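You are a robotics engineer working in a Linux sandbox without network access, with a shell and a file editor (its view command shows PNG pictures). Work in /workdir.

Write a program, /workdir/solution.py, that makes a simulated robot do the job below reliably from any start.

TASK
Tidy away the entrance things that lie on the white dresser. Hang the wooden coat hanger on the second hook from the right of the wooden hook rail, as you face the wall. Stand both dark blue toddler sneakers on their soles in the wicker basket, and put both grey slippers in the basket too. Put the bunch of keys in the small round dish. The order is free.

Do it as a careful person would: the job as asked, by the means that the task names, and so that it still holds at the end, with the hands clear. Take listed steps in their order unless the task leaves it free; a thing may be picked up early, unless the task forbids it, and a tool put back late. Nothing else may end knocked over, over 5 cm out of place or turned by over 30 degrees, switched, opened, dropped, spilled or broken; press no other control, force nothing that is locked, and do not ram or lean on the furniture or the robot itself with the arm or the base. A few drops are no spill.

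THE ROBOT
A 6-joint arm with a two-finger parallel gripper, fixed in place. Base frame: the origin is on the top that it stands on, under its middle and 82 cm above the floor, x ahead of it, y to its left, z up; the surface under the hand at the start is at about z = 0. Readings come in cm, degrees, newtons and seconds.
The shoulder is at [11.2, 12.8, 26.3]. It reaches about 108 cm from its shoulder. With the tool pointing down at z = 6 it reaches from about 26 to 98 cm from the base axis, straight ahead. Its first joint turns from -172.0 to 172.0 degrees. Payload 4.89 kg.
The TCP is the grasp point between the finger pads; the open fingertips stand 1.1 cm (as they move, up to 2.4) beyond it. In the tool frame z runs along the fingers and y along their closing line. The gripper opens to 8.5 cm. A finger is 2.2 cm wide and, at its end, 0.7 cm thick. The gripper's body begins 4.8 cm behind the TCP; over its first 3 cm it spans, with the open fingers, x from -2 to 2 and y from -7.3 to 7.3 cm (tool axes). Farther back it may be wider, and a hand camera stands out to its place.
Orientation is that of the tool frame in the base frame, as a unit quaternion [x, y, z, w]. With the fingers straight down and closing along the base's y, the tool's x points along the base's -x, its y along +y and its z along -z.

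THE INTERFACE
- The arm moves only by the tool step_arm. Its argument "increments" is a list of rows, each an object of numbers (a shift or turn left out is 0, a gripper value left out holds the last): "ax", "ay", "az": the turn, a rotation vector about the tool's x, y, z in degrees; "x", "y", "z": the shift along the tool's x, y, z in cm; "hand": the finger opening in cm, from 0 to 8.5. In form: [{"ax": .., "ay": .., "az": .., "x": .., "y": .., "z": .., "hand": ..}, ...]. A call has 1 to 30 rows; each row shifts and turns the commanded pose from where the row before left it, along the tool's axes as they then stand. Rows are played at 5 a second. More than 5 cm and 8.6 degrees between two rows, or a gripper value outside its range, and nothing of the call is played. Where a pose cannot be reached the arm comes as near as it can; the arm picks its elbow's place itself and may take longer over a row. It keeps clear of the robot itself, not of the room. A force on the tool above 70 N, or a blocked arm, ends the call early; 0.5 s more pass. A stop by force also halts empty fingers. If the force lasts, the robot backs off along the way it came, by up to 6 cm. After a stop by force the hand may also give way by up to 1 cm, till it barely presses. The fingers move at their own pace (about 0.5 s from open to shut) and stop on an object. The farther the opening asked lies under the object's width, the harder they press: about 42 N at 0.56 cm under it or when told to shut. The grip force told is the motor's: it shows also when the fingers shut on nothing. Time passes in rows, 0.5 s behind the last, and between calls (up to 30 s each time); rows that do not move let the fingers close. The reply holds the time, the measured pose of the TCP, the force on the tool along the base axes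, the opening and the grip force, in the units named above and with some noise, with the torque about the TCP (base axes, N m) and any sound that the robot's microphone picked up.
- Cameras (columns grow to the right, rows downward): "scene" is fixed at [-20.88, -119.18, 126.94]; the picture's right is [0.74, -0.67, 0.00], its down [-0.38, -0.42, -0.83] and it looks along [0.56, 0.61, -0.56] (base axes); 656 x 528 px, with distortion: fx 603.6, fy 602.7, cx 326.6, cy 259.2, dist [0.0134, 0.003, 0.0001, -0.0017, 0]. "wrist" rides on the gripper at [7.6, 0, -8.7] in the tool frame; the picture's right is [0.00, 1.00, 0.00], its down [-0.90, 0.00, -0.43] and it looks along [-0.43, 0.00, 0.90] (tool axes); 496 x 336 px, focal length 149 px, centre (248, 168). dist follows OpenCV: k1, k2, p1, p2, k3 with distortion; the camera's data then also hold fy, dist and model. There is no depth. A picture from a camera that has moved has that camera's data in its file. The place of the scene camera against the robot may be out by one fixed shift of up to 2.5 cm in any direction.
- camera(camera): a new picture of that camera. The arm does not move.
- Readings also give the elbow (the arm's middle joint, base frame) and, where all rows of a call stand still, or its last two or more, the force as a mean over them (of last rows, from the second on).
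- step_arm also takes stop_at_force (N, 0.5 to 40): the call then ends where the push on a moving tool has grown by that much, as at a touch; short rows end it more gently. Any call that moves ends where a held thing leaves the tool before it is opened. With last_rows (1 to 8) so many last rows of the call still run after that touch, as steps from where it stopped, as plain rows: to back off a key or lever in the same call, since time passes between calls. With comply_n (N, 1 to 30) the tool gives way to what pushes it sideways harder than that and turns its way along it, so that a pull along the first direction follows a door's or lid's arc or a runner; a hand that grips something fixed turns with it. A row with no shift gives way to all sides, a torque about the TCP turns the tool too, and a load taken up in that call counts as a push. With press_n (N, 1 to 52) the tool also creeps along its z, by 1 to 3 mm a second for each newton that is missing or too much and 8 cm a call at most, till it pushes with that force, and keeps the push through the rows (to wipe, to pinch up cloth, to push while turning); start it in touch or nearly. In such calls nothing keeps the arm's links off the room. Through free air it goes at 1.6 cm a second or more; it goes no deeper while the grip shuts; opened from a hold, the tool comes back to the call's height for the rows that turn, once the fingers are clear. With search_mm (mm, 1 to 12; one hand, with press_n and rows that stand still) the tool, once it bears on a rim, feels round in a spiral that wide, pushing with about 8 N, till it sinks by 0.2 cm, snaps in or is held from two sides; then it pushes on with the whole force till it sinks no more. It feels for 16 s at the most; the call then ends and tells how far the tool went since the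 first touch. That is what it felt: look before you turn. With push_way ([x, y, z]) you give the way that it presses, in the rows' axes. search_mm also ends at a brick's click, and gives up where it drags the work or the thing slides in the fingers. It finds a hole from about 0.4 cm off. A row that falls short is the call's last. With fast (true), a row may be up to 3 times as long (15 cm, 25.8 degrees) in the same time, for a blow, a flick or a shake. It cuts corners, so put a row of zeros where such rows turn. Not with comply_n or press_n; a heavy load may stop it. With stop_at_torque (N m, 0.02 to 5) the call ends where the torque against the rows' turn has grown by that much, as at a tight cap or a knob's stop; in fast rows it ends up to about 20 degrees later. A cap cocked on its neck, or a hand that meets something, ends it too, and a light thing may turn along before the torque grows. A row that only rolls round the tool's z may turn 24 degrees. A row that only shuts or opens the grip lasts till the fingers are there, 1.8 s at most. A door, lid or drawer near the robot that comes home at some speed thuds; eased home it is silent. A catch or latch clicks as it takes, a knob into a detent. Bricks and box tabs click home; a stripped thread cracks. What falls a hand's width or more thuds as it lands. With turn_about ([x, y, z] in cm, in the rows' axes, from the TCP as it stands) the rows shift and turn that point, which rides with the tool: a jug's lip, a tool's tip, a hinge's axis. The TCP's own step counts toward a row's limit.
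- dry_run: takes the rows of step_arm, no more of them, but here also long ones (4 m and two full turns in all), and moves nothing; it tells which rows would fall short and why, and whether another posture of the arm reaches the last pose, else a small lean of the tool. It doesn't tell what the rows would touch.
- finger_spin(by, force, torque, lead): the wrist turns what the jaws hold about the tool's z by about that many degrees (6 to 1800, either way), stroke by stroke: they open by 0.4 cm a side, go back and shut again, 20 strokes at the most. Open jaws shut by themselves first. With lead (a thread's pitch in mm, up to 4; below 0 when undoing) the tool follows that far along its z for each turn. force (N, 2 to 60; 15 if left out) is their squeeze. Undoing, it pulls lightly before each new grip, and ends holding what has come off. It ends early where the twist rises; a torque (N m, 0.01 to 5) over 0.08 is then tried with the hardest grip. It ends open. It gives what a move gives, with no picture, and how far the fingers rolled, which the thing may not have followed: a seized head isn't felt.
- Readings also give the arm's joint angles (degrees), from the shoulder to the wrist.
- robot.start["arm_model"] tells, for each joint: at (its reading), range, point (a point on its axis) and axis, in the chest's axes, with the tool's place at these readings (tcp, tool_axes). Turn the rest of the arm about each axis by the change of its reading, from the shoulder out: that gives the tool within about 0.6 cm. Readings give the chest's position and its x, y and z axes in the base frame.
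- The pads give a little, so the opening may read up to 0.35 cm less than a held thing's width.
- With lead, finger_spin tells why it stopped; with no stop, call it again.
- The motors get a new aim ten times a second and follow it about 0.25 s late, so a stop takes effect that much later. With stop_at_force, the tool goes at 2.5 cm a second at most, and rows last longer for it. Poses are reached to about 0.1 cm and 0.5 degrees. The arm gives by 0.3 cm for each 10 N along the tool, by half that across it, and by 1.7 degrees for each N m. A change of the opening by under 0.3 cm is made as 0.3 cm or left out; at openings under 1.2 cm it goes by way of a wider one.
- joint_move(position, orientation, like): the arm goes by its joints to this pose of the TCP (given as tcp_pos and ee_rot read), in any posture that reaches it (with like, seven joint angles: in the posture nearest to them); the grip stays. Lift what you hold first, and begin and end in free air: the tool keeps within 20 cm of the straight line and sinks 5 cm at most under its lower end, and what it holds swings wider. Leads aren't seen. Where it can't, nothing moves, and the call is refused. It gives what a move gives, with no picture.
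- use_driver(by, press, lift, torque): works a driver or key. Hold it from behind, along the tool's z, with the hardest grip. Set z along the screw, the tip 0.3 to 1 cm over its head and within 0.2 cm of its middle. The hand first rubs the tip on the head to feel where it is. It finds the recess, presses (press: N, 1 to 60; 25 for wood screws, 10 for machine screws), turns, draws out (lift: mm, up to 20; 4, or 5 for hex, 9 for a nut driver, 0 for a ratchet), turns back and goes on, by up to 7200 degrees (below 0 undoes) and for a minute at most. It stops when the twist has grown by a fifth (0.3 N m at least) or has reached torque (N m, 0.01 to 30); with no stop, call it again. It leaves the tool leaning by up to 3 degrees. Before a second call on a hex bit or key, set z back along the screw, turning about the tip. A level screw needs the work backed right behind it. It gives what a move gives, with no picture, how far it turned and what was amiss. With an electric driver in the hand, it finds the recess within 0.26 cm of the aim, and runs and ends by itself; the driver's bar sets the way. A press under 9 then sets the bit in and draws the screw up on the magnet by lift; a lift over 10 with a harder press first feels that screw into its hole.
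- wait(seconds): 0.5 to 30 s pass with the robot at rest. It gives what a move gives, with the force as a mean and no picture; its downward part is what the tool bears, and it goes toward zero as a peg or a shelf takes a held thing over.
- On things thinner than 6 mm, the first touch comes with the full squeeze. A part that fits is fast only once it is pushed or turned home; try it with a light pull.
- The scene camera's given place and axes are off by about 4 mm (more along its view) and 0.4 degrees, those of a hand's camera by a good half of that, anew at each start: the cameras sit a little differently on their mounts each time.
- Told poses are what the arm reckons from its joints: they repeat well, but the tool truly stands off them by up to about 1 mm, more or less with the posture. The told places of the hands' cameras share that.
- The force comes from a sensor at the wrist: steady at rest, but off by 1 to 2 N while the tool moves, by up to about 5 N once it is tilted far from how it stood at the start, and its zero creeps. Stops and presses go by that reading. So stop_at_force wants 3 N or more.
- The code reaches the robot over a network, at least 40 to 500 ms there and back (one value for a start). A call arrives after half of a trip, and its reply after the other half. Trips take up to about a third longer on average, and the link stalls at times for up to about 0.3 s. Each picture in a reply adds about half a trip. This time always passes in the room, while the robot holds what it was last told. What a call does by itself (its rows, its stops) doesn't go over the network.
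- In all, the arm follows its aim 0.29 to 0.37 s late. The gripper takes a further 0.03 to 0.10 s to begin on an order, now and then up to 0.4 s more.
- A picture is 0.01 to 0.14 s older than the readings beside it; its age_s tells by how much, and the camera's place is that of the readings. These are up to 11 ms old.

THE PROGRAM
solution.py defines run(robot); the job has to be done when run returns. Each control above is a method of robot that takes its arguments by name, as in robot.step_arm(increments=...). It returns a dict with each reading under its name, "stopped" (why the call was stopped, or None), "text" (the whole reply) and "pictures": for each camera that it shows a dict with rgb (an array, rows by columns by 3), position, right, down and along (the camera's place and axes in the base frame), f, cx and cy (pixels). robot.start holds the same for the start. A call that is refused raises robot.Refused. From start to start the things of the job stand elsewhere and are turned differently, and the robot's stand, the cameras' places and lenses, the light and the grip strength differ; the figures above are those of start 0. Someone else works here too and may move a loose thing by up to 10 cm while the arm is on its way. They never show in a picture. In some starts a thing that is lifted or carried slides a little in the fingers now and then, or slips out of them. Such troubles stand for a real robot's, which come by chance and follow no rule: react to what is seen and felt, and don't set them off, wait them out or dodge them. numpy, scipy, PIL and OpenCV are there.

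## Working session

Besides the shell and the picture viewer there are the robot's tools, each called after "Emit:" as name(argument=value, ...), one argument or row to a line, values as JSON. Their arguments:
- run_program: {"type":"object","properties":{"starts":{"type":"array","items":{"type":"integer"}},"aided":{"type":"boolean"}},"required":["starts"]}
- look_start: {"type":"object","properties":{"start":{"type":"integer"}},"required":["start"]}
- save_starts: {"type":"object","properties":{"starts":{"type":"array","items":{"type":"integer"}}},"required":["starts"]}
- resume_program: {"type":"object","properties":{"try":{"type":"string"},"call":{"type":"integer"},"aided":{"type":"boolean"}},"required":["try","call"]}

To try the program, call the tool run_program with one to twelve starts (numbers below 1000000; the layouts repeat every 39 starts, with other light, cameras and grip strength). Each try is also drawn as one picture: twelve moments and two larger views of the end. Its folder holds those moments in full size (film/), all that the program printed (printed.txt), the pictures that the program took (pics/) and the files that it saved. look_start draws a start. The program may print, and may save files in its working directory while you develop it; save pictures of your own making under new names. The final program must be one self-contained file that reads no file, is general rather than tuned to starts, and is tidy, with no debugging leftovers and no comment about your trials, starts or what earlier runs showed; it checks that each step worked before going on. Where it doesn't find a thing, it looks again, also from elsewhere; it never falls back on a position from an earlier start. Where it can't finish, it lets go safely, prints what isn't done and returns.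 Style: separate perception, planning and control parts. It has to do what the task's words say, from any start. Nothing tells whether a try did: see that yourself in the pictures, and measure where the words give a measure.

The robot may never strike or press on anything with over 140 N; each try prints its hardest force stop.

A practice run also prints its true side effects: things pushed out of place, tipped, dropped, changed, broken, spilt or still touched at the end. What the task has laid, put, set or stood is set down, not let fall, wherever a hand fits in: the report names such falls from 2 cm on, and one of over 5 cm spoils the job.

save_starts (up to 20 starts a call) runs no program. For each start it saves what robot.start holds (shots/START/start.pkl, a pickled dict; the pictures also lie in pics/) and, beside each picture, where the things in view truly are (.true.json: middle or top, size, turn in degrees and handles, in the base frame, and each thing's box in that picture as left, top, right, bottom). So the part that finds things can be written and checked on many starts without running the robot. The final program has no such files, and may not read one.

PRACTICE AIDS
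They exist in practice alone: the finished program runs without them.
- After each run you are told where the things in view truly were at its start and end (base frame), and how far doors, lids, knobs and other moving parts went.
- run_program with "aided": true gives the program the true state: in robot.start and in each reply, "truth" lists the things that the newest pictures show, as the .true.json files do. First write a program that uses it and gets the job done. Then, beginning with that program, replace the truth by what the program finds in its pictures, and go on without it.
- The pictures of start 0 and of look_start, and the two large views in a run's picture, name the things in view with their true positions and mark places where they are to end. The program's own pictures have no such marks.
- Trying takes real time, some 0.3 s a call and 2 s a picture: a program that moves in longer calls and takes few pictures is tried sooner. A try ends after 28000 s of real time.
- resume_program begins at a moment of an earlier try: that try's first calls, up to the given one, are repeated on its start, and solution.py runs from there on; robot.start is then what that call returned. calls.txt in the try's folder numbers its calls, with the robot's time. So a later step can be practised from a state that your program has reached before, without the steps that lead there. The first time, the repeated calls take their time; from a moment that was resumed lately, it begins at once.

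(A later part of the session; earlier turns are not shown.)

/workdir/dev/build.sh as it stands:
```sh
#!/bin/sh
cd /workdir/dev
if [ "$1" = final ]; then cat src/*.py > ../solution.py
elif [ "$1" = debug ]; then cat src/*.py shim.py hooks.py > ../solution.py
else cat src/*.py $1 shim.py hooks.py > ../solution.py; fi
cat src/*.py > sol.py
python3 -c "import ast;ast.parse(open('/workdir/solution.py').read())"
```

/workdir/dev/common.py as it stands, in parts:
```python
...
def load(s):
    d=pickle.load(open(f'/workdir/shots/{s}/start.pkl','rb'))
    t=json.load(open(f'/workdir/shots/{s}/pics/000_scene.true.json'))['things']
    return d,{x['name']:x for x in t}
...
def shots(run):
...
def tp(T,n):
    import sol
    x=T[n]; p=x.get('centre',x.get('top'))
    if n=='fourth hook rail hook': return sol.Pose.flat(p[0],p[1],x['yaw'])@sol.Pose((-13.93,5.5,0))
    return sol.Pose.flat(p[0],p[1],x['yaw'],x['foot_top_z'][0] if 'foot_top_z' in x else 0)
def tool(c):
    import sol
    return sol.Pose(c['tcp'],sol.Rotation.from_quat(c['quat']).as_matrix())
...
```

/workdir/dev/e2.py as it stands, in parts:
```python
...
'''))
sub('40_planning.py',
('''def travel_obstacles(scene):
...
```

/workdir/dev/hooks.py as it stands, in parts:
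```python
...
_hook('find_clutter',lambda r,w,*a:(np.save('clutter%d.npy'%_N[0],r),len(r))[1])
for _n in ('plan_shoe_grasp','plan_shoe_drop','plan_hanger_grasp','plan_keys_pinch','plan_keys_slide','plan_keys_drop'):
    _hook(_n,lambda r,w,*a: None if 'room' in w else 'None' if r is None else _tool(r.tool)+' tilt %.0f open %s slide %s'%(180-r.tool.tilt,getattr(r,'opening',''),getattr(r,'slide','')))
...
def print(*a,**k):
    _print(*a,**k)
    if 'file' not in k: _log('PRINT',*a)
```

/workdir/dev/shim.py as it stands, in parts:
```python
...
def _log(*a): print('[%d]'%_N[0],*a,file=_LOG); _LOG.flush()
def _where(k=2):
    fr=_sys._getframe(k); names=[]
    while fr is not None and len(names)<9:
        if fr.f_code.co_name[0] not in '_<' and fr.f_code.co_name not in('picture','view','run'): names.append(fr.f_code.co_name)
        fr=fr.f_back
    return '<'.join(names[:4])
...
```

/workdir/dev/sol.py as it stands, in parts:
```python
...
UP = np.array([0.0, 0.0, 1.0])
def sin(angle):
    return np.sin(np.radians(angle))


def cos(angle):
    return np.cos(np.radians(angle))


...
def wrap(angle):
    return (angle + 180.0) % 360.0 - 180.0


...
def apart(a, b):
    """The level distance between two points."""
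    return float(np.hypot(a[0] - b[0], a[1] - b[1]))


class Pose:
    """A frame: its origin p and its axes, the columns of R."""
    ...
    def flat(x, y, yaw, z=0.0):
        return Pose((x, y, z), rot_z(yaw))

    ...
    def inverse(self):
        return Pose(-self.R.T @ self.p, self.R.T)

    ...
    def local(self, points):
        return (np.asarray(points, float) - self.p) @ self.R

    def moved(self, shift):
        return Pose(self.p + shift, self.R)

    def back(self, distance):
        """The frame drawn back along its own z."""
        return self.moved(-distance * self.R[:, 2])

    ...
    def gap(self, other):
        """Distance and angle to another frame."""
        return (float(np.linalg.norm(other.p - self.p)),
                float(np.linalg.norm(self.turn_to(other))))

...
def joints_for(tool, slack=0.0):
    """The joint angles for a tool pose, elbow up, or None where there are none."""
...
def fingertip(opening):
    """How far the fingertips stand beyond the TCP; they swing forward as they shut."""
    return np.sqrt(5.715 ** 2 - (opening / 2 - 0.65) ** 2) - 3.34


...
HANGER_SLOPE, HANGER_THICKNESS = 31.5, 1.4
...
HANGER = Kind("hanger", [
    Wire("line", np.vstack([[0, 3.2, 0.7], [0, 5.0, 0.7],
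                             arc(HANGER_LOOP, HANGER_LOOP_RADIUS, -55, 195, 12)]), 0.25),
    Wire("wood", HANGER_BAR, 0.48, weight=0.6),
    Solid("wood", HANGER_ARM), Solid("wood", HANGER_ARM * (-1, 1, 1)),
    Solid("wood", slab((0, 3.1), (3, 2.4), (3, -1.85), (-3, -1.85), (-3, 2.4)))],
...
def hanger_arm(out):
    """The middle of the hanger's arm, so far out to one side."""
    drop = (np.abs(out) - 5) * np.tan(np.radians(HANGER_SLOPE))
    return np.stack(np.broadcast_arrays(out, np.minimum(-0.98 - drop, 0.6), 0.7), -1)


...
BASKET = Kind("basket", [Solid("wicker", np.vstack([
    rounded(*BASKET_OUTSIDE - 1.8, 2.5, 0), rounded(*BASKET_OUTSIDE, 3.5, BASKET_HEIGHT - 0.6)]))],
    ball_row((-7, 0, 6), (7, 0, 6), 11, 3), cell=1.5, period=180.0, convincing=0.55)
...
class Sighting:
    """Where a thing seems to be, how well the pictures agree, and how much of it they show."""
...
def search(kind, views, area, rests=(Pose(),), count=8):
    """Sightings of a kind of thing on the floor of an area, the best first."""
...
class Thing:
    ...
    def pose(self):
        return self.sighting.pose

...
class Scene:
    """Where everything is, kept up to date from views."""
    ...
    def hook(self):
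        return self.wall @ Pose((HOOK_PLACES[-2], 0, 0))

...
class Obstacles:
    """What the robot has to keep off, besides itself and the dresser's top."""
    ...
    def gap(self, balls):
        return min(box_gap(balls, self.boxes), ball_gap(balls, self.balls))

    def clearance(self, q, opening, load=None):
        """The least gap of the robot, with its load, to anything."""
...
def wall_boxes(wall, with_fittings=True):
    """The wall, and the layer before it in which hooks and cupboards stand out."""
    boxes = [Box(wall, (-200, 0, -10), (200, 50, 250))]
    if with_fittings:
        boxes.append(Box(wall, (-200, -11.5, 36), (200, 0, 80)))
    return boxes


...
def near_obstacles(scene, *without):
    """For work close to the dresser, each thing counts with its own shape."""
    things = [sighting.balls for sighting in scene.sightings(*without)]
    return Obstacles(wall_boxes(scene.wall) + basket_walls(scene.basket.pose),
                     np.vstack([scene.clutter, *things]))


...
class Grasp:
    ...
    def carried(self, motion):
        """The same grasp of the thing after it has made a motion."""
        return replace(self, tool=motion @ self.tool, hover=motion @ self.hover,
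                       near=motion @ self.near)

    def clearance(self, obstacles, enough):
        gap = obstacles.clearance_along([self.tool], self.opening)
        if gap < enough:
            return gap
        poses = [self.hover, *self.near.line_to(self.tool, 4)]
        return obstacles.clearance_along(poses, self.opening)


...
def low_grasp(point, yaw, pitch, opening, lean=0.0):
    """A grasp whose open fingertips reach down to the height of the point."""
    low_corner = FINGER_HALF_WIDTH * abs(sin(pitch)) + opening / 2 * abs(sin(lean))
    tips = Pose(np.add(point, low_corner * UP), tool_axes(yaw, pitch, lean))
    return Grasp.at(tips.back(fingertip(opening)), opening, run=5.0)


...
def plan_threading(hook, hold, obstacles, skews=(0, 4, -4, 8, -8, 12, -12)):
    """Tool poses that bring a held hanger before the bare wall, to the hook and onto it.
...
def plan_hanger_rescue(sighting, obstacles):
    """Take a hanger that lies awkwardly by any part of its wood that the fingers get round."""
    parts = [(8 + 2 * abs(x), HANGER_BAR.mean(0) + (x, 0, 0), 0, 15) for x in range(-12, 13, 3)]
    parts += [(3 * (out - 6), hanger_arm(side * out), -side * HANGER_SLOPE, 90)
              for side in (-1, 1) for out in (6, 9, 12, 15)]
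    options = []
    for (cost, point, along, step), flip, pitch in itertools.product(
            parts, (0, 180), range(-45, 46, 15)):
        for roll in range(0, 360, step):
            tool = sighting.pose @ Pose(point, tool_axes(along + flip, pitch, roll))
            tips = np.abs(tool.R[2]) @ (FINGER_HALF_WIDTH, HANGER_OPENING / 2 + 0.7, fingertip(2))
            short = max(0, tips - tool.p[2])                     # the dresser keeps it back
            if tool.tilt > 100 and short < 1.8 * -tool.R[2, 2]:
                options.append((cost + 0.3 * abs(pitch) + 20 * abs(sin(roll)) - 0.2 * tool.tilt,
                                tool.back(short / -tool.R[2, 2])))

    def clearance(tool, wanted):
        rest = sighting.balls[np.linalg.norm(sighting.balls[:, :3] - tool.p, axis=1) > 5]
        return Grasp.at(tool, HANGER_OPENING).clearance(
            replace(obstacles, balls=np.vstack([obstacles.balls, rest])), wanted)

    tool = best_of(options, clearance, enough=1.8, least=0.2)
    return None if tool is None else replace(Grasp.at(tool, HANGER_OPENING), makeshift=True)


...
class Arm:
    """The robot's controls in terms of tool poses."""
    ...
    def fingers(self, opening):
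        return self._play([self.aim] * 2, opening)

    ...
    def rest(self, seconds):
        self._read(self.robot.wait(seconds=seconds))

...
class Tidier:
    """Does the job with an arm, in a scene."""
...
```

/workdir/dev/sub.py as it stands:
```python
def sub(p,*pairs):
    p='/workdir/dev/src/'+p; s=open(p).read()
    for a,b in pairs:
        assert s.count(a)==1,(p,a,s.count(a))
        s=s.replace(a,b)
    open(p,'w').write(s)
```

```bash
cd /workdir/dev; grep "hanger\|STOP\|sound" ../runs/030_start135/log.txt | cut -c1-165 | sed -n 1,60p | grep -v "search hanger" | awk '!/best_sighting|search_fallen/ || /reach_for/'
```

```text
[14] refine hanger 0.03 seen 1.0 at [68.7 62.3 55.2] yaw 3 tilt 86 | err [ 9.8 15.9 46.9] 20 ttilt 41 (0.2s) best<find_hanging<check_hanger<inspect
[14] refine hanger 0.03 seen 1.0 at [70.2 60.8 55.3] yaw 178 tilt 96 | err [11.3 15.8 46.9] -165 ttilt 41 (0.1s) best<find_hanging<check_hanger<inspect
[16] refine hanger 0.04 seen 1.0 at [68.4 61.9 54.8] yaw 2 tilt 78 | err [ 9.5 15.5 46.6] 19 ttilt 41 (0.1s) best<find_hanging<check_hanger<inspect
[16] refine hanger 0.04 seen 1.0 at [69.5 60.  55.4] yaw 170 tilt 98 | err [10.6 15.  46.9] -173 ttilt 41 (0.1s) best<find_hanging<check_hanger<inspect
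[18] refine hanger 0.04 seen 1.0 at [68.9 61.  56.9] yaw -10 tilt 92 | err [ 9.8 14.6 48.4] 7 ttilt 41 (0.2s) best<find_hanging<check_hanger<inspect
[18] refine hanger 0.03 seen 1.0 at [68.8 61.2 55.1] yaw 167 tilt 103 | err [ 9.9 16.2 46.6] -176 ttilt 41 (0.1s) best<find_hanging<check_hanger<inspect
[26] refine basket 0.50 seen 1.0 at [62.1 45.2  0. ] yaw 1 tilt 0 | err [ 0.1  0.2 -0. ] 1 ttilt None (0.1s) follow_basket<find_fallen_hanger<check_hanger<inspect
[26] search basket 0.32 seen 1.0 at [52.1 45.   0. ] yaw -1 tilt 0 | err [-9.9  0.   0. ] -1 ttilt None (0.2s) follow_basket<find_fallen_hanger<check_hanger<inspect
[32] measure_wall rail 1.00 seen 1.0 at [54.9 65.   0. ] yaw -0 tilt 0 | err [-0.2  0.  -0. ] -0 ttilt None (3.2s) measure_hook<hang_hanger<work_on
[32] plan_hanger_grasp [57.  37.2 15.9] q [  25   45   67   79   93 -135] tilt 33 open 6.3 slide None (0.7s) reach_for<pick<hang_hanger<work_on
[34] refine hanger 0.59 seen 0.9 at [58.6 45.3  8.3] yaw -18 tilt 41 | err [-0.2 -0.   0.4] -1 ttilt 41 (0.1s) best_sighting<follow<reach_for<pick
[36] refine hanger 0.55 seen 0.8 at [58.4 45.3  8.3] yaw -18 tilt 41 | err [-0.4  0.   0.4] -1 ttilt 41 (0.1s) confirm<reach_for<pick<hang_hanger
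[38] refine hanger 0.48 seen 0.8 at [58.6 45.4  8.3] yaw -17 tilt 41 | err [-0.2  0.1  0.4] -0 ttilt 41 (0.1s) confirm<pick<hang_hanger<work_on
[41] see_held_hanger hanger 0.52 seen 0.7 at [58.3 45.3 17. ] yaw -16 tilt 44 | err [-0.6 -0.1 -0.1] 2 ttilt 41 (2.5s) see_load<pick<hang_hanger<work_on
[43] see_held_hanger hanger 0.53 seen 0.7 at [58.2 45.3 23.2] yaw -16 tilt 45 | err [-0.8  0.1 -0. ] 2 ttilt 42 (2.5s) see_load<pick<hang_hanger<work_on
[47] STOP stopped in row 7: the force on the tool changed by as much as was asked; the commanded pos straight<move<put_back<hang_hanger [79.2  6.1  2.8] [0.  0.  1.8
[52] refine hanger 0.03 seen 1.0 at [68.7 61.3 55.6] yaw -5 tilt 92 | err [-11.1  43.1  54.9] -4 ttilt 0 (0.1s) best<find_hanging<check_hanger<inspect
[52] refine hanger 0.03 seen 1.0 at [68.2 60.7 55.5] yaw 171 tilt 101 | err [-11.5  43.8  54.7] 172 ttilt 0 (0.1s) best<find_hanging<check_hanger<inspect
[54] refine hanger 0.04 seen 1.0 at [69.5 63.2 54.8] yaw 5 tilt 79 | err [-10.2  45.   54.3] 6 ttilt 0 (0.1s) best<find_hanging<check_hanger<inspect
[54] refine hanger 0.04 seen 1.0 at [69.7 60.  55.5] yaw 174 tilt 100 | err [-10.   43.2  54.7] 175 ttilt 0 (0.1s) best<find_hanging<check_hanger<inspect
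[56] refine hanger 0.03 seen 1.0 at [68.8 61.3 56.7] yaw -15 tilt 94 | err [-11.2  43.1  55.9] -14 ttilt 0 (0.1s) best<find_hanging<check_hanger<inspect
[56] refine hanger 0.03 seen 1.0 at [68.9 60.8 55.4] yaw 172 tilt 98 | err [-10.8  44.   54.6] 173 ttilt 0 (0.1s) best<find_hanging<check_hanger<inspect
[64] refine basket 0.73 seen 1.0 at [61.9 45.9  0. ] yaw 1 tilt 0 | err [-0.1  0.9 -0. ] 1 ttilt None (0.1s) follow_basket<find_fallen_hanger<check_hanger<inspect
[70] measure_wall rail 1.00 seen 1.0 at [54.9 65.   0. ] yaw -0 tilt 0 | err [-0.2  0.  -0. ] -0 ttilt None (3.2s) measure_hook<hang_hanger<work_on
[70] plan_hanger_grasp [86.2 15.4  2.2] q [  1  61  61 122  90  34] tilt 0 open 6.3 slide None (0.0s) reach_for<pick<hang_hanger<work_on
[72] refine hanger 0.61 seen 1.0 at [79.7 17.3  1.4] yaw 179 tilt 180 | err [-0.1 -0.2  0. ] -180 ttilt 0 (0.1s) best_sighting<follow<reach_for<pick
[72] plan_hanger_grasp [86.2 15.4  2.2] q [  1  61  61 122  90  34] tilt 0 open 6.3 slide None (0.0s) reach_for<pick<hang_hanger<work_on
[74] refine hanger 0.61 seen 1.0 at [79.7 17.3  0. ] yaw -1 tilt 0 | err [-0.1 -0.2 -0. ] 0 ttilt 0 (0.1s) best_sighting<follow<reach_for<pick
[76] refine hanger 0.52 seen 0.8 at [79.6 17.3  0. ] yaw -2 tilt 0 | err [-0.2 -0.2 -0. ] -1 ttilt 0 (0.1s) confirm<reach_for<pick<hang_hanger
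[78] refine hanger 0.44 seen 0.7 at [79.3 17.4  0. ] yaw -2 tilt 0 | err [-0.5 -0.1 -0. ] -1 ttilt 0 (0.1s) confirm<pick<hang_hanger<work_on
[81] see_held_hanger hanger 0.61 seen 0.6 at [79.3 17.  15.1] yaw -5 tilt 1 | err [-0.3  0.1 -0.4] -3 ttilt 0 (2.6s) see_load<pick<hang_hanger<work_on
[83] see_held_hanger hanger 0.61 seen 0.6 at [69.1 43.7 50.4] yaw 5 tilt 65 | err [-0.2  0.4 -0.1] 7 ttilt 66 (2.5s) see_load<thread_hanger<hang_hanger<work_on
[85] see_held_hanger hanger 0.58 seen 0.7 at [69.3 45.6 62.3] yaw -1 tilt 64 | err [-0.1  0.5 -0.3] 6 ttilt 64 (2.5s) see_load<thread_hanger<hang_hanger<work_on
[93] STOP stopped in row 4: the force on the tool changed by as much as was asked; the commanded pos straight<move<thread_hanger<hang_hanger [76.1 54.3 54.9] [1.4 1.
```

```bash
cd /workdir/dev; cat > x_hfall.py <<'E'


# ---------------- practice only: let the hanger go over the basket ----------------
_T=[None]; _budget=[None]; _left=[3]
_init=Tidier.__init__
def _init2(s,r):
    global _rng
    _init(s,r); _T[0]=s; _rng=np.random.default_rng(int(abs(r.start['pictures']['wrist']['rgb'].astype(int).sum()))%100000)
Tidier.__init__=_init2
_play0=Arm._play
def _play1(s,poses,opening=None,touch=None):
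    t=_T[0]
    if t is None or t.load is None: _budget[0]=None
    elif t.load.kind is HANGER and _left[0]>0 and opening is None and 'thread' in _where(1)+_where(4):
        if _budget[0] is None: _budget[0]=_rng.uniform(0,45)
        for i,(a,b) in enumerate(zip([s.aim,*poses],poses)):
            if apart(b.p,t.scene.basket.pose.p)<22 and b.p[2]>28: _budget[0]-=a.gap(b)[0]
            if _budget[0]<0:
                _left[0]-=1; _budget[0]=None
                if i: _play0(s,poses[:i])
                _play0(s,[s.aim]*2,8.5); s.rest(1.0); _play0(s,[s.aim.back(3),s.aim.back(6)]); s.rest(1.0); s.fingers(0); _log('FALL',t.scene.hook.local(s.pose.p).round(1)); return False
    return _play0(s,poses,opening,touch)
Arm._play=_play1
Tidier.put_keys_in_dish=lambda s,k:None
Tidier.check_keys=lambda s,k:True
E
sh build.sh x_hfall.py; cat > hsum.py <<'E'
import sys,glob,pickle,re,numpy as np,sol
for pat in sys.argv[1:]:
  for d in sorted(glob.glob(f'/workdir/runs/{pat}*/')):
    S=pickle.load(open(d+'shots.pkl','rb')); T={}
    for c in S:
        for x in c['truth'] or []: T.setdefault(x['name'],x)
    hk=T['fourth hook rail hook']; H=sol.Pose.flat(*hk['top'][:2],hk['yaw']); out=[]
    def at(n):
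        a=[x for c in S if c['call']>n for x in c['truth'] or [] if x['name']=='wooden hanger']
        return a and '%s y%.0f t%s'%(H.local(a[0]['centre']).round().astype(int),sol.wrap(a[0]['yaw']-hk['yaw']),a[0].get('tilt'))
    for l in open(d+'log.txt'):
        n=int(l.split(']')[0][1:])
        if 'FALL' in l: out.append('\n  %d FALL->%s'%(n,at(n)))
        elif 'PRINT' in l: out.append('%d %s'%(n,l.split('PRINT')[1].strip().replace('Trouble: ','')[:40])+(' ->%s'%at(n) if 'hanger slipped' in l and 'FALL' not in out[-1] else ''))
        elif 'STOP' in l and ('put_back' in l or 'changed by' not in l or 'pick<hang' in l): out.append('%d STOP(%s)%s'%(n,l.split(':')[1][:18],re.search(r'\w+<\w+<(\S+)',l).group(1)[:16]))
        elif 'plan_hanger_rescue' in l: out.append('%d R%s'%(n,'-' if 'None' in l.split('open')[0] else ''))
    print(d.split('/')[-2],'; '.join(out))
E
sed -i "s/'plan_hanger_grasp',/'plan_hanger_grasp','plan_hanger_rescue','plan_hanger_aside',/" hooks.py; sh build.sh x_hfall.py
```

```text
(no output)
```

Emit:
run_program(
  starts=[12,18,19,21,7,30],
  aided=true,
)

```text
start 12: the program ran to its end; ended at 1246 s after 513 calls; force stops 0; side effects: none; picture: runs/031_start12/film.png
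truly, at the start (base frame, cm): wooden hanger middle [101.6, -30.0, 0.7], turned -45.0 degrees; fourth hook rail hook top [87.3, -3.3, 66.8], turned -45.0 degrees; right toddler sneaker middle [33.6, -30.1, 3.6], turned -156.0 degrees; left toddler sneaker middle [51.0, -20.2, 3.6], turned -153.0 degrees; left kids slipper middle [76.7, -39.3, 2.3], turned -138.0 degrees; right kids slipper middle [51.5, -46.7, 2.2], turned 14.0 degrees; bunch of keys middle [85.3, -50.6, 0.3], turned -18.0 degrees; key dish top [73.8, -60.1, 0.8], turned 111.0 degrees
truly, at the end (base frame, cm): wooden hanger middle [78.2, -16.2, 9.2], turned -48.0 degrees; fourth hook rail hook top [87.3, -3.3, 66.8], turned -45.0 degrees; right toddler sneaker middle [75.3, -11.3, 4.4], turned -135.0 degrees; basket top [72.1, -8.5, 0.8], turned -45.0 degrees; left toddler sneaker middle [69.5, -5.6, 4.4], turned -136.0 degrees; left kids slipper middle [80.7, -16.4, 3.1], turned -132.0 degrees; right kids slipper middle [63.2, -0.7, 3.0], turned 51.0 degrees; bunch of keys middle [85.3, -50.6, 0.3], turned -18.0 degrees; key dish top [73.8, -60.1, 0.8], turned 111.0 degrees; hat basket middle [72.1, -8.5, 6.5], turned -45.0 degrees; folding umbrella middle [39.8, 1.9, 2.6], turned 45.0 degrees; mitten middle [31.5, 7.9, 0.9], its own corners (two of the hem, then the upper outer ends) [[29.1, -2.3, 1.0], [21.5, 12.0, 1.0], [38.5, 19.0, 0.9], [43.9, 13.6, 1.0]], the middle of its top edge [39.2, 18.3, 1.5], 100% lying open
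truly, parts that move: key cabinet door turns from 0 (shut) to 105 (open) degrees: 0 at the start, 0 to 0 on the way, 0 at the end; top right hall dresser drawer slides from 0 (shut) to 633 (open) mm: 0 at the start, 0 to 0 on the way, 0 at the end
Trouble: the hanger slipped out of the fingers.
Trouble: the fingers missed the hanger.
Trouble: the fingers did not get round the hanger.
Trouble: the fingers did not get round the hanger.
Trouble: the fingers missed the hanger.
Trouble: no sign of the hanger.
Trouble: no sign of the hanger.
Trouble: no sign of the hanger.
Trouble: no sign of the hanger.
Trouble: no sign of the hanger.
Trouble: no sign of the hanger.
Not done: hanger.

start 18: the program ran to its end; ended at 583 s after 267 calls; force stops 0; side effects: none; picture: runs/031_start18/film.png
truly, at the start (base frame, cm): wooden hanger middle [98.1, 50.6, 0.7], turned 0.0 degrees; fourth hook rail hook top [69.0, 59.4, 66.8], turned 0.0 degrees; right toddler sneaker middle [38.9, 0.8, 3.6], turned 121.0 degrees; basket top [62.0, 45.0, 0.8], turned 0.0 degrees; left toddler sneaker middle [56.6, 9.2, 3.6], turned -89.0 degrees; left kids slipper middle [74.1, 27.6, 2.3], turned 179.0 degrees; right kids slipper middle [85.0, 8.7, 2.2], turned -118.0 degrees; bunch of keys middle [92.3, 34.0, 0.3], turned -4.0 degrees; key dish top [110.7, 2.4, 0.8], turned 73.0 degrees
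truly, at the end (base frame, cm): wooden hanger middle [69.1, 60.3, 55.3], turned -1.0 degrees; fourth hook rail hook top [69.0, 59.4, 66.8], turned 0.0 degrees; right toddler sneaker middle [55.9, 45.1, 4.4], turned 106.0 degrees; basket top [62.0, 45.0, 0.8], turned 0.0 degrees; left toddler sneaker middle [66.1, 44.6, 4.4], turned -100.0 degrees; left kids slipper middle [72.8, 44.9, 3.1], turned 89.0 degrees; right kids slipper middle [49.5, 44.6, 3.0], turned -86.0 degrees; bunch of keys middle [92.3, 34.0, 0.3], turned -4.0 degrees; key dish top [110.7, 2.4, 0.8], turned 73.0 degrees; hat basket middle [62.0, 45.0, 6.5], turned 0.0 degrees; folding umbrella middle [31.8, 29.5, 2.6], turned 90.0 degrees; wallet middle [38.0, 57.5, 0.9], turned 10.0 degrees
truly, parts that move: key cabinet door turns from 0 (shut) to 105 (open) degrees: 0 at the start, 0 to 0 on the way, 0 at the end; top right hall dresser drawer slides from 0 (shut) to 633 (open) mm: 0 at the start, 0 to 0 on the way, 0 at the end; middle right hall dresser drawer slides from 0 (shut) to 633 (open) mm: 0 at the start, 0 to 0 on the way, 0 at the end
Trouble: the slipper slipped out of the fingers.
Trouble: the hanger slipped out of the fingers.
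Trouble: the hanger slipped out of the fingers.
Trouble: the hanger slipped out of the fingers.
Everything is tidied away.

start 19: the program ran to its end; ended at 795 s after 358 calls; force stops 0; side effects: none; picture: runs/031_start19/film.png
truly, at the start (base frame, cm): wooden hanger middle [26.5, 98.1, 0.7], turned 45.0 degrees; fourth hook rail hook top [-0.3, 83.7, 66.8], turned 45.0 degrees; right toddler sneaker middle [23.0, 29.1, 3.6], turned 140.0 degrees; basket top [5.0, 68.6, 0.8], turned 45.0 degrees; left toddler sneaker middle [21.1, 50.5, 3.6], turned -19.0 degrees; left kids slipper middle [42.3, 47.9, 2.3], turned -29.0 degrees; right kids slipper middle [34.6, 67.0, 2.2], turned -41.0 degrees; bunch of keys middle [67.7, 82.1, 0.3], turned 119.0 degrees; key dish top [62.0, 57.1, 0.8], turned 74.0 degrees
truly, at the end (base frame, cm): wooden hanger middle [-0.9, 84.4, 55.3], turned 45.0 degrees; fourth hook rail hook top [-0.3, 83.7, 66.8], turned 45.0 degrees; right toddler sneaker middle [1.6, 65.2, 4.4], turned 136.0 degrees; basket top [4.5, 68.6, 0.8], turned 45.0 degrees; left toddler sneaker middle [7.5, 70.1, 4.4], turned -36.0 degrees; left kids slipper middle [-4.1, 60.3, 3.1], turned -46.0 degrees; right kids slipper middle [12.8, 74.9, 3.0], turned -42.0 degrees; bunch of keys middle [67.7, 82.1, 0.3], turned 119.0 degrees; key dish top [62.0, 57.1, 0.8], turned 74.0 degrees; hat basket middle [4.5, 68.6, 6.5], turned 45.0 degrees; folding umbrella middle [-5.4, 36.3, 2.6], turned 135.0 degrees; wallet middle [-20.8, 60.5, 0.9], turned 55.0 degrees
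truly, parts that move: key cabinet door turns from 0 (shut) to 105 (open) degrees: 0 at the start, 0 to 0 on the way, 0 at the end
Trouble: the slipper slipped out of the fingers.
Trouble: the hanger slipped out of the fingers.
Trouble: the hanger slipped out of the fingers.
Trouble: the hanger slipped out of the fingers.
Trouble: no clear route.
Trouble: the hanger slipped out of the fingers.
Everything is tidied away.

start 21: the program ran to its end; ended at 577 s after 269 calls; force stops 0; side effects: spare hanger was dropped, not set down; picture: runs/031_start21/film.png
truly, at the start (base frame, cm): wooden hanger middle [98.1, -26.4, 0.7], turned -45.0 degrees; fourth hook rail hook top [83.7, 0.3, 66.8], turned -45.0 degrees; right toddler sneaker middle [39.5, -7.6, 3.6], turned -88.0 degrees; basket top [68.6, -4.9, 0.8], turned -45.0 degrees; left toddler sneaker middle [30.0, -25.0, 3.6], turned -138.0 degrees; left kids slipper middle [38.4, -37.3, 2.3], turned -102.0 degrees; right kids slipper middle [56.6, -25.3, 2.2], turned -21.0 degrees; bunch of keys middle [82.9, -40.8, 0.3], turned 110.0 degrees; key dish top [72.6, -73.1, 0.8], turned -101.0 degrees
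truly, at the end (base frame, cm): wooden hanger middle [84.5, 1.0, 55.3], turned -38.0 degrees; fourth hook rail hook top [83.7, 0.3, 66.8], turned -45.0 degrees; right toddler sneaker middle [65.7, -1.7, 4.4], turned -138.0 degrees; basket top [68.0, -4.1, 0.8], turned -43.0 degrees; left toddler sneaker middle [70.4, -7.0, 4.4], turned -132.0 degrees; left kids slipper middle [76.8, -12.0, 3.1], turned -131.0 degrees; right kids slipper middle [58.9, 3.8, 3.0], turned 51.0 degrees; bunch of keys middle [82.9, -40.8, 0.3], turned 110.0 degrees; key dish top [72.6, -73.1, 0.8], turned -101.0 degrees; hat basket middle [68.0, -4.1, 6.5], turned -43.0 degrees; folding umbrella middle [36.3, 5.5, 2.6], turned 45.0 degrees; wallet middle [60.4, 20.9, 0.9], turned -35.0 degrees
truly, parts that move: key cabinet door turns from 0 (shut) to 105 (open) degrees: 0 at the start, 0 to 0 on the way, 0 at the end; top right hall dresser drawer slides from 0 (shut) to 633 (open) mm: 0 at the start, 0 to 0 on the way, 0 at the end
Trouble: the hanger slipped out of the fingers.
Trouble: the hanger slipped out of the fingers.
Trouble: the hanger slipped out of the fingers.
Everything is tidied away.

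start 7: the program ran to its end; ended at 876 s after 434 calls; force stops 0; side effects: none; picture: runs/031_start7/film.png
truly, at the start (base frame, cm): wooden hanger middle [98.1, 50.6, 0.7], turned 0.0 degrees; fourth hook rail hook top [69.0, 59.4, 66.8], turned 0.0 degrees; right toddler sneaker middle [28.7, 3.5, 3.6], turned -49.0 degrees; basket top [62.0, 45.0, 0.8], turned 0.0 degrees; left toddler sneaker middle [59.4, -1.8, 3.6], turned -11.0 degrees; left kids slipper middle [49.1, 24.5, 2.3], turned -19.0 degrees; right kids slipper middle [65.9, 9.1, 2.2], turned -10.0 degrees; bunch of keys middle [94.7, 27.6, 0.3], turned -62.0 degrees; key dish top [103.4, -3.6, 0.8], turned 9.0 degrees
truly, at the end (base frame, cm): wooden hanger middle [98.7, 50.7, 0.7], turned -5.0 degrees; fourth hook rail hook top [69.0, 59.4, 66.8], turned 0.0 degrees; right toddler sneaker middle [58.1, 44.3, 4.4], turned -92.0 degrees; left toddler sneaker middle [65.6, 45.1, 4.4], turned 91.0 degrees; left kids slipper middle [49.8, 45.9, 3.1], turned -95.0 degrees; right kids slipper middle [72.8, 44.5, 3.0], turned 85.0 degrees; bunch of keys middle [94.7, 27.6, 0.3], turned -62.0 degrees; key dish top [103.4, -3.6, 0.8], turned 9.0 degrees; key cabinet door middle [115.1, 56.7, 56.0], turned to 0.0 degrees (shut 0.0, open 105.0)
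truly, parts that move: key cabinet door turns from 0 (shut) to 105 (open) degrees: 0 at the start, 0 to 0 on the way, 0 at the end; top right hall dresser drawer slides from 0 (shut) to 633 (open) mm: 0 at the start, 0 to 0 on the way, 0 at the end; top left hall dresser drawer slides from 0 (shut) to 633 (open) mm: 0 at the start, 0 to 0 on the way, 0 at the end
Trouble: the fingers did not get round the slipper.
Trouble: the hanger slipped out of the fingers.
Trouble: no way to take the hanger.
Trouble: no way to take the hanger.
Trouble: no way to take the hanger.
Trouble: no way to take the hanger.
Trouble: no way to take the hanger.
Trouble: no way to take the hanger.
Trouble: no way to take the hanger.
Trouble: no way to take the hanger.
Trouble: no way to take the hanger.
Trouble: no way to take the hanger.
Trouble: no way to take the hanger.
Not done: hanger.

start 30: the program ran to its end; ended at 754 s after 332 calls; force stops 0; side effects: spare hanger was dropped, not set down; picture: runs/031_start30/film.png
truly, at the start (base frame, cm): wooden hanger middle [93.1, 50.6, 0.7], turned 0.0 degrees; fourth hook rail hook top [64.0, 59.4, 66.8], turned 0.0 degrees; right toddler sneaker middle [38.2, 9.1, 3.6], turned 48.0 degrees; basket top [57.0, 45.0, 0.8], turned 0.0 degrees; left toddler sneaker middle [47.6, 25.7, 3.6], turned 176.0 degrees; left kids slipper middle [61.7, 13.2, 2.3], turned -174.0 degrees; right kids slipper middle [77.2, 17.6, 2.2], turned -75.0 degrees; bunch of keys middle [91.6, 18.2, 0.3], turned -76.0 degrees; key dish top [110.1, 10.1, 0.8], turned 168.0 degrees
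truly, at the end (base frame, cm): wooden hanger middle [63.9, 60.4, 55.3], turned 179.0 degrees; fourth hook rail hook top [64.0, 59.4, 66.8], turned 0.0 degrees; right toddler sneaker middle [51.5, 45.4, 4.4], turned 74.0 degrees; basket top [56.7, 45.7, 0.8], turned -3.0 degrees; left toddler sneaker middle [59.2, 45.4, 4.4], turned -94.0 degrees; left kids slipper middle [67.8, 45.0, 3.1], turned -89.0 degrees; right kids slipper middle [44.8, 45.6, 3.0], turned -87.0 degrees; bunch of keys middle [91.6, 18.2, 0.3], turned -76.0 degrees; key dish top [110.1, 10.1, 0.8], turned 168.0 degrees; hat basket middle [56.7, 45.7, 6.5], turned -3.0 degrees; folding umbrella middle [26.8, 29.5, 2.6], turned 90.0 degrees; wallet middle [33.0, 57.5, 0.9], turned 10.0 degrees
truly, parts that move: key cabinet door turns from 0 (shut) to 105 (open) degrees: 0 at the start, 0 to 0 on the way, 0 at the end; top right hall dresser drawer slides from 0 (shut) to 633 (open) mm: 0 at the start, 0 to 0 on the way, 0 at the end
Trouble: the hanger slipped out of the fingers.
Trouble: no way to take the hanger.
Trouble: the hanger slipped out of the fingers.
Trouble: the hanger sits too crookedly in the fingers.
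Trouble: the hanger slipped out of the fingers.
Everything is tidied away.
```

```bash
cd /workdir/dev; python3 hsum.py 031 | cut -c1-420; grep "hanger" ../runs/031_start7/log.txt | grep -v "find_hanging\|search_fallen" | cut -c1-190 | sed -n 2,22p
```

```text
031_start12 
  115 FALL->[  3 -16   9] y-3 t36; 115 the hanger slipped out of the fingers.; 145 STOP( the force on the )pick<hang_hanger; 148 the fingers missed the hanger.; 182 STOP( the force on the )pick<hang_hanger; 182 the fingers did not get round the hanger; 261 the fingers did not get round the hanger; 316 the fingers missed the hanger.; 357 no sign of the hanger.; 388 no sign of the hanger.; 419 no sign of the hanger.; 4
031_start18 54 STOP( the held thing le)set_down<stow_sh; 54 the slipper slipped out of the fingers.; 
  113 FALL->[  2 -13  12] y2 t18; 113 the hanger slipped out of the fingers.; 
  152 FALL->[ -3 -15  10] y10 t30; 152 the hanger slipped out of the fingers.; 
  194 FALL->[ -1 -22  12] y157 t26; 194 the hanger slipped out of the fingers.; 267 Everything is tidied away.
031_start19 48 STOP( the held thing le)withdraw<lift; 48 the slipper slipped out of the fingers.; 119 STOP( the held thing le)withdraw<lift; 119 the hanger slipped out of the fingers. ->[29 -8  1] y1 t0; 
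  162 FALL->[ 11 -29   7] y-5 t35; 162 the hanger slipped out of the fingers.; 
  208 FALL->[ 1 -1 17] y47 t47; 208 the hanger slipped out of the fingers.; 254 no clear route.; 
  295 FALL->[-3 -7 12] y11 t19; 295 the hanger slipped out of the fingers.; 358 Everything is tidied away.
031_start21 
  119 FALL->[ 16 -22  12] y-3 t33; 119 the hanger slipped out of the fingers.; 
  157 FALL->[ 20 -10   1] y47 t0; 157 the hanger slipped out of the fingers.; 
  196 FALL->[ 13 -24   7] y-94 t51; 196 the hanger slipped out of the fingers.; 269 Everything is tidied away.
031_start30 
  115 FALL->[-10 -10  12] y-17 t29; 115 the hanger slipped out of the fingers.; 136 R; 138 R-; 138 no way to take the hanger.; 
  176 FALL->[ -3 -32   8] y-6 t45; 176 the hanger slipped out of the fingers.; 222 the hanger sits too crookedly in the fin; 225 STOP( the force on the )put_back<recover; 
  267 FALL->[  7 -19  12] y41 t154; 267 the hanger slipped out of the fingers.; 332 Everything is tidied away.
031_start7 25 the fingers did not get round the slippe; 123 STOP( the held thing le)withdraw<lift; 123 the hanger slipped out of the fingers. ->[30 -9  1] y-5 t0; 145 R-; 145 no way to take the hanger.; 167 R-; 167 no way to take the hanger.; 203 R-; 203 no way to take the hanger.; 225 R-; 225 no way to take the hanger.; 247 R-; 247 no way to take the hanger.; 283 R-; 283 no way to take the hanger.; 305 R-; 305 no wa
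[113] plan_hanger_grasp [91.1 48.3  2.4] q [ 21  83  19 118  87 170] tilt 16 open 6.3 slide None (0.0s) reach_for<pick<hang_hanger<work_on
[115] refine hanger 0.65 seen 1.0 at [98.1 50.9  0. ] yaw 0 tilt 0 | err [-0.   0.3  0. ] 0 ttilt 0 (0.0s) best_sighting<follow<reach_for<pick
[115] search hanger 0.64 seen 1.0 at [98.2 50.9  0. ] yaw 0 tilt 0 | err [ 0.1  0.3 -0. ] 0 ttilt 0 (0.2s) best_sighting<follow<reach_for<pick
[117] refine hanger 0.57 seen 1.0 at [98.3 51.   0. ] yaw -0 tilt 0 | err [ 0.2  0.4 -0. ] -0 ttilt 0 (0.0s) confirm<reach_for<pick<hang_hanger
[119] refine hanger 0.46 seen 0.8 at [98.3 51.   0. ] yaw 1 tilt 0 | err [ 0.2  0.4 -0. ] 1 ttilt 0 (0.0s) confirm<pick<hang_hanger<work_on
[123] PRINT Trouble: the hanger slipped out of the fingers.
[139] refine basket 0.55 seen 1.0 at [61.3 45.8  0. ] yaw -0 tilt 0 | err [-0.4  0.9 -0. ] -0 ttilt None (0.0s) follow_basket<find_fallen_hanger<check_hanger<inspect
[139] search basket 0.25 seen 1.0 at [61.  63.3  0. ] yaw 1 tilt 0 | err [-0.7 18.4  0. ] 1 ttilt None (0.0s) follow_basket<find_fallen_hanger<check_hanger<inspect
[139] refine hanger 0.26 seen 1.0 at [91.6 51.2  0. ] yaw 13 tilt 0 | err [-7.1  0.5 -0. ] 18 ttilt 0 (0.1s) best_sighting<follow<find_fallen_hanger<check_hanger
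[139] search hanger 0.57 seen 1.0 at [98.5 50.9  0. ] yaw -5 tilt 0 | err [-0.2  0.2 -0. ] 0 ttilt 0 (1.1s) best_sighting<follow<find_fallen_hanger<check_hanger
[139] search hanger 0.25 seen 1.0 at [76.  46.9  0.8] yaw 162 tilt 0 | err [-22.7  -3.8   0.8] 167 ttilt 0; 0.24@53,42 (1.1s) best_sighting<follow<find_fallen_hanger<check_hanger
[145] measure_wall rail 1.00 seen 1.0 at [55.  64.9  0. ] yaw -0 tilt 0 | err [-0.1 -0.1 -0. ] -0 ttilt None (2.5s) measure_hook<hang_hanger<work_on<tidy
[145] plan_hanger_rescue None (0.1s) plan_hanger_grasp<g<reach_for<pick
[145] plan_hanger_grasp None (0.2s) reach_for<pick<hang_hanger<work_on
[145] PRINT Trouble: no way to take the hanger.
[160] refine basket 0.60 seen 0.8 at [61.6 45.6  0. ] yaw -1 tilt 0 | err [-0.1  0.7 -0. ] -1 ttilt None (0.0s) follow_basket<find_fallen_hanger<check_hanger<inspect
[160] refine hanger 0.60 seen 1.0 at [98.5 50.4  0. ] yaw -5 tilt 0 | err [-0.2 -0.3 -0. ] -0 ttilt 0 (0.1s) best_sighting<follow<find_fallen_hanger<check_hanger
[160] search hanger 0.61 seen 1.0 at [98.5 50.4  0. ] yaw -5 tilt 0 | err [-0.2 -0.3  0. ] -0 ttilt 0 (1.3s) best_sighting<follow<find_fallen_hanger<check_hanger
[160] search hanger 0.33 seen 0.3 at [56.3 36.   0.8] yaw -48 tilt 0 | err [-42.4 -14.7   0.8] -43 ttilt 0 (1.5s) best_sighting<follow<find_fallen_hanger<check_hanger
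[167] measure_wall rail 1.00 seen 1.0 at [55.1 64.9  0. ] yaw -0 tilt 0 | err [-0.  -0.1 -0. ] -0 ttilt None (2.2s) measure_hook<hang_hanger<work_on<tidy
[167] plan_hanger_rescue None (0.1s) plan_hanger_grasp<g<reach_for<pick
```

```bash
cd /workdir/dev; python3 - <<'E'
from sub import sub
sub('40_planning.py',
('''            short = max(0, tips - tool.p[2])                     # the dresser keeps it back
            if tool.tilt > 100 and short < 1.8 * -tool.R[2, 2]:
                options.append((cost + 0.3 * abs(pitch) + 20 * abs(sin(roll)) - 0.2 * tool.tilt,
                                tool.back(short / -tool.R[2, 2])))
''','''            short = max(0, tips - tool.p[2])                     # the dresser keeps it up
            if tool.tilt > 100 and short < 2.0:
                options.append((cost + 0.3 * abs(pitch) + 20 * abs(sin(roll)) - 0.2 * tool.tilt,
                                tool.moved(short * UP)))
'''))
E
sh build.sh x_hfall.py; cat > t52.py <<'E'
import pickle,time,glob,sys
from common import *
from sol import *
import sol
def scene_of(run):
    S=pickle.load(open(f'/workdir/runs/{run}/shots.pkl','rb')); T={}
    for c in S:
        for x in c['truth'] or []: T.setdefault(x['name'],x)
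    sc=Scene(); sc.wall=tp(T,'fourth hook rail hook'); b=T.get('basket') or T['hat basket']; B=Pose.flat(*(b.get('top') or b['centre'])[:2],b['yaw']); sc.basket.sighting=Sighting(BASKET,B,1,1)
    for th,x in zip(sc.shoes,(-11,11,-3.7,3.7)): th.sighting=Sighting(th.kinds[0],B@Pose.flat(x,0,90,0.8),1,1)
    sc.clutter=np.load(sorted(glob.glob(f'/workdir/runs/{run}/clutter*.npy'),key=lambda f:int(f.split('clutter')[1][:-4]))[0])
    for th,n in ((sc.keys,'bunch of keys'),(sc.dish,'key dish')):
        x=T[n]; th.sighting=Sighting(th.kinds[0],Pose.flat(*(x.get('centre') or x['top'])[:2],x['yaw']),1,1)
    h=T['wooden hanger']; return sc,Pose.flat(*h['centre'][:2],h['yaw'])
if __name__=='__main__':
    sc,H=scene_of('031_start7'); ob=near_obstacles(sc,sc.hanger); aw=Obstacles(wall_boxes(sc.wall,False))
    s=Sighting(HANGER,Pose.flat(98.5,50.9,-5),1,1)
    print(len(sc.clutter), ob.gap(s.balls))
    for out in (-6.5,-9,-10.5):
      for pitch in (12,16,20,24,28,32):
        point=hanger_arm(out)*(1,1,0); point[2]=(fingertip(3.5)-fingertip(6.3))*cos(pitch)-.05
        g=low_grasp(point,HANGER_SLOPE,pitch,6.3,0).carried(s.pose); q=joints_for(g.tool,10)
        print(out,pitch,'%.1f'%g.clearance(ob,-9),None if q is None else q.round(),[None if (j:=joints_for(p,10)) is None else round(j[5]) for p in (g.near,g.hover)],bool(plan_threading(sc.hook,g.tool.inverse()@s.pose,aw,(0,4,-4))))
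    print(plan_hanger_rescue(s,ob))
E
python3 t52.py
```

```text
103 0.8645324566196928
-6.5 12 -inf None [None, None] True
-6.5 16 -inf [ 22.  88.   9. 113.  89. 176.] [176, 176] True
-6.5 20 -inf [ 22.  82.  23. 125.  88. 176.] [176, 176] True
-6.5 24 -inf [ 22.  79.  31. 135.  88. 176.] [176, 176] True
-6.5 28 -inf [ 22.  77.  37. 143.  88. 176.] [176, 176] True
-6.5 32 -inf [ 22.  76.  42. 150.  87. 176.] [176, 176] True
-9 12 -inf [ 22.  81.  23. 116.  89. 175.] [175, 175] True
-9 16 -inf [ 22.  77.  32. 125.  89. 175.] [175, 175] True
-9 20 -inf [ 22.  75.  39. 134.  88. 175.] [175, 175] True
-9 24 -inf [ 22.  73.  44. 141.  88. 175.] [175, 175] True
-9 28 -inf [ 21.  72.  49. 149.  88. 176.] [175, 175] True
-9 32 -inf [ 21.  72.  52. 156.  87. 176.] [175, 175] True
-10.5 12 -inf [ 22.  76.  33. 121.  89. 175.] [175, 175] True
-10.5 16 -inf [ 22.  73.  40. 129.  89. 175.] [175, 175] True
-10.5 20 -inf [ 22.  72.  46. 137.  88. 175.] [175, 175] True
-10.5 24 -inf [ 21.  70.  50. 145.  88. 175.] [175, 175] True
-10.5 28 -inf [ 21.  70.  54. 152.  88. 175.] [175, 175] True
-10.5 32 -inf [ 21.  69.  58. 159.  87. 176.] [175, 175] True
Grasp(tool=<sol.Pose object at 0x7f1d55a9b230>, opening=6.3, hover=<sol.Pose object at 0x7f1d58076270>, near=<sol.Pose object at 0x7f1d5808c110>, slide=None, makeshift=True)
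```

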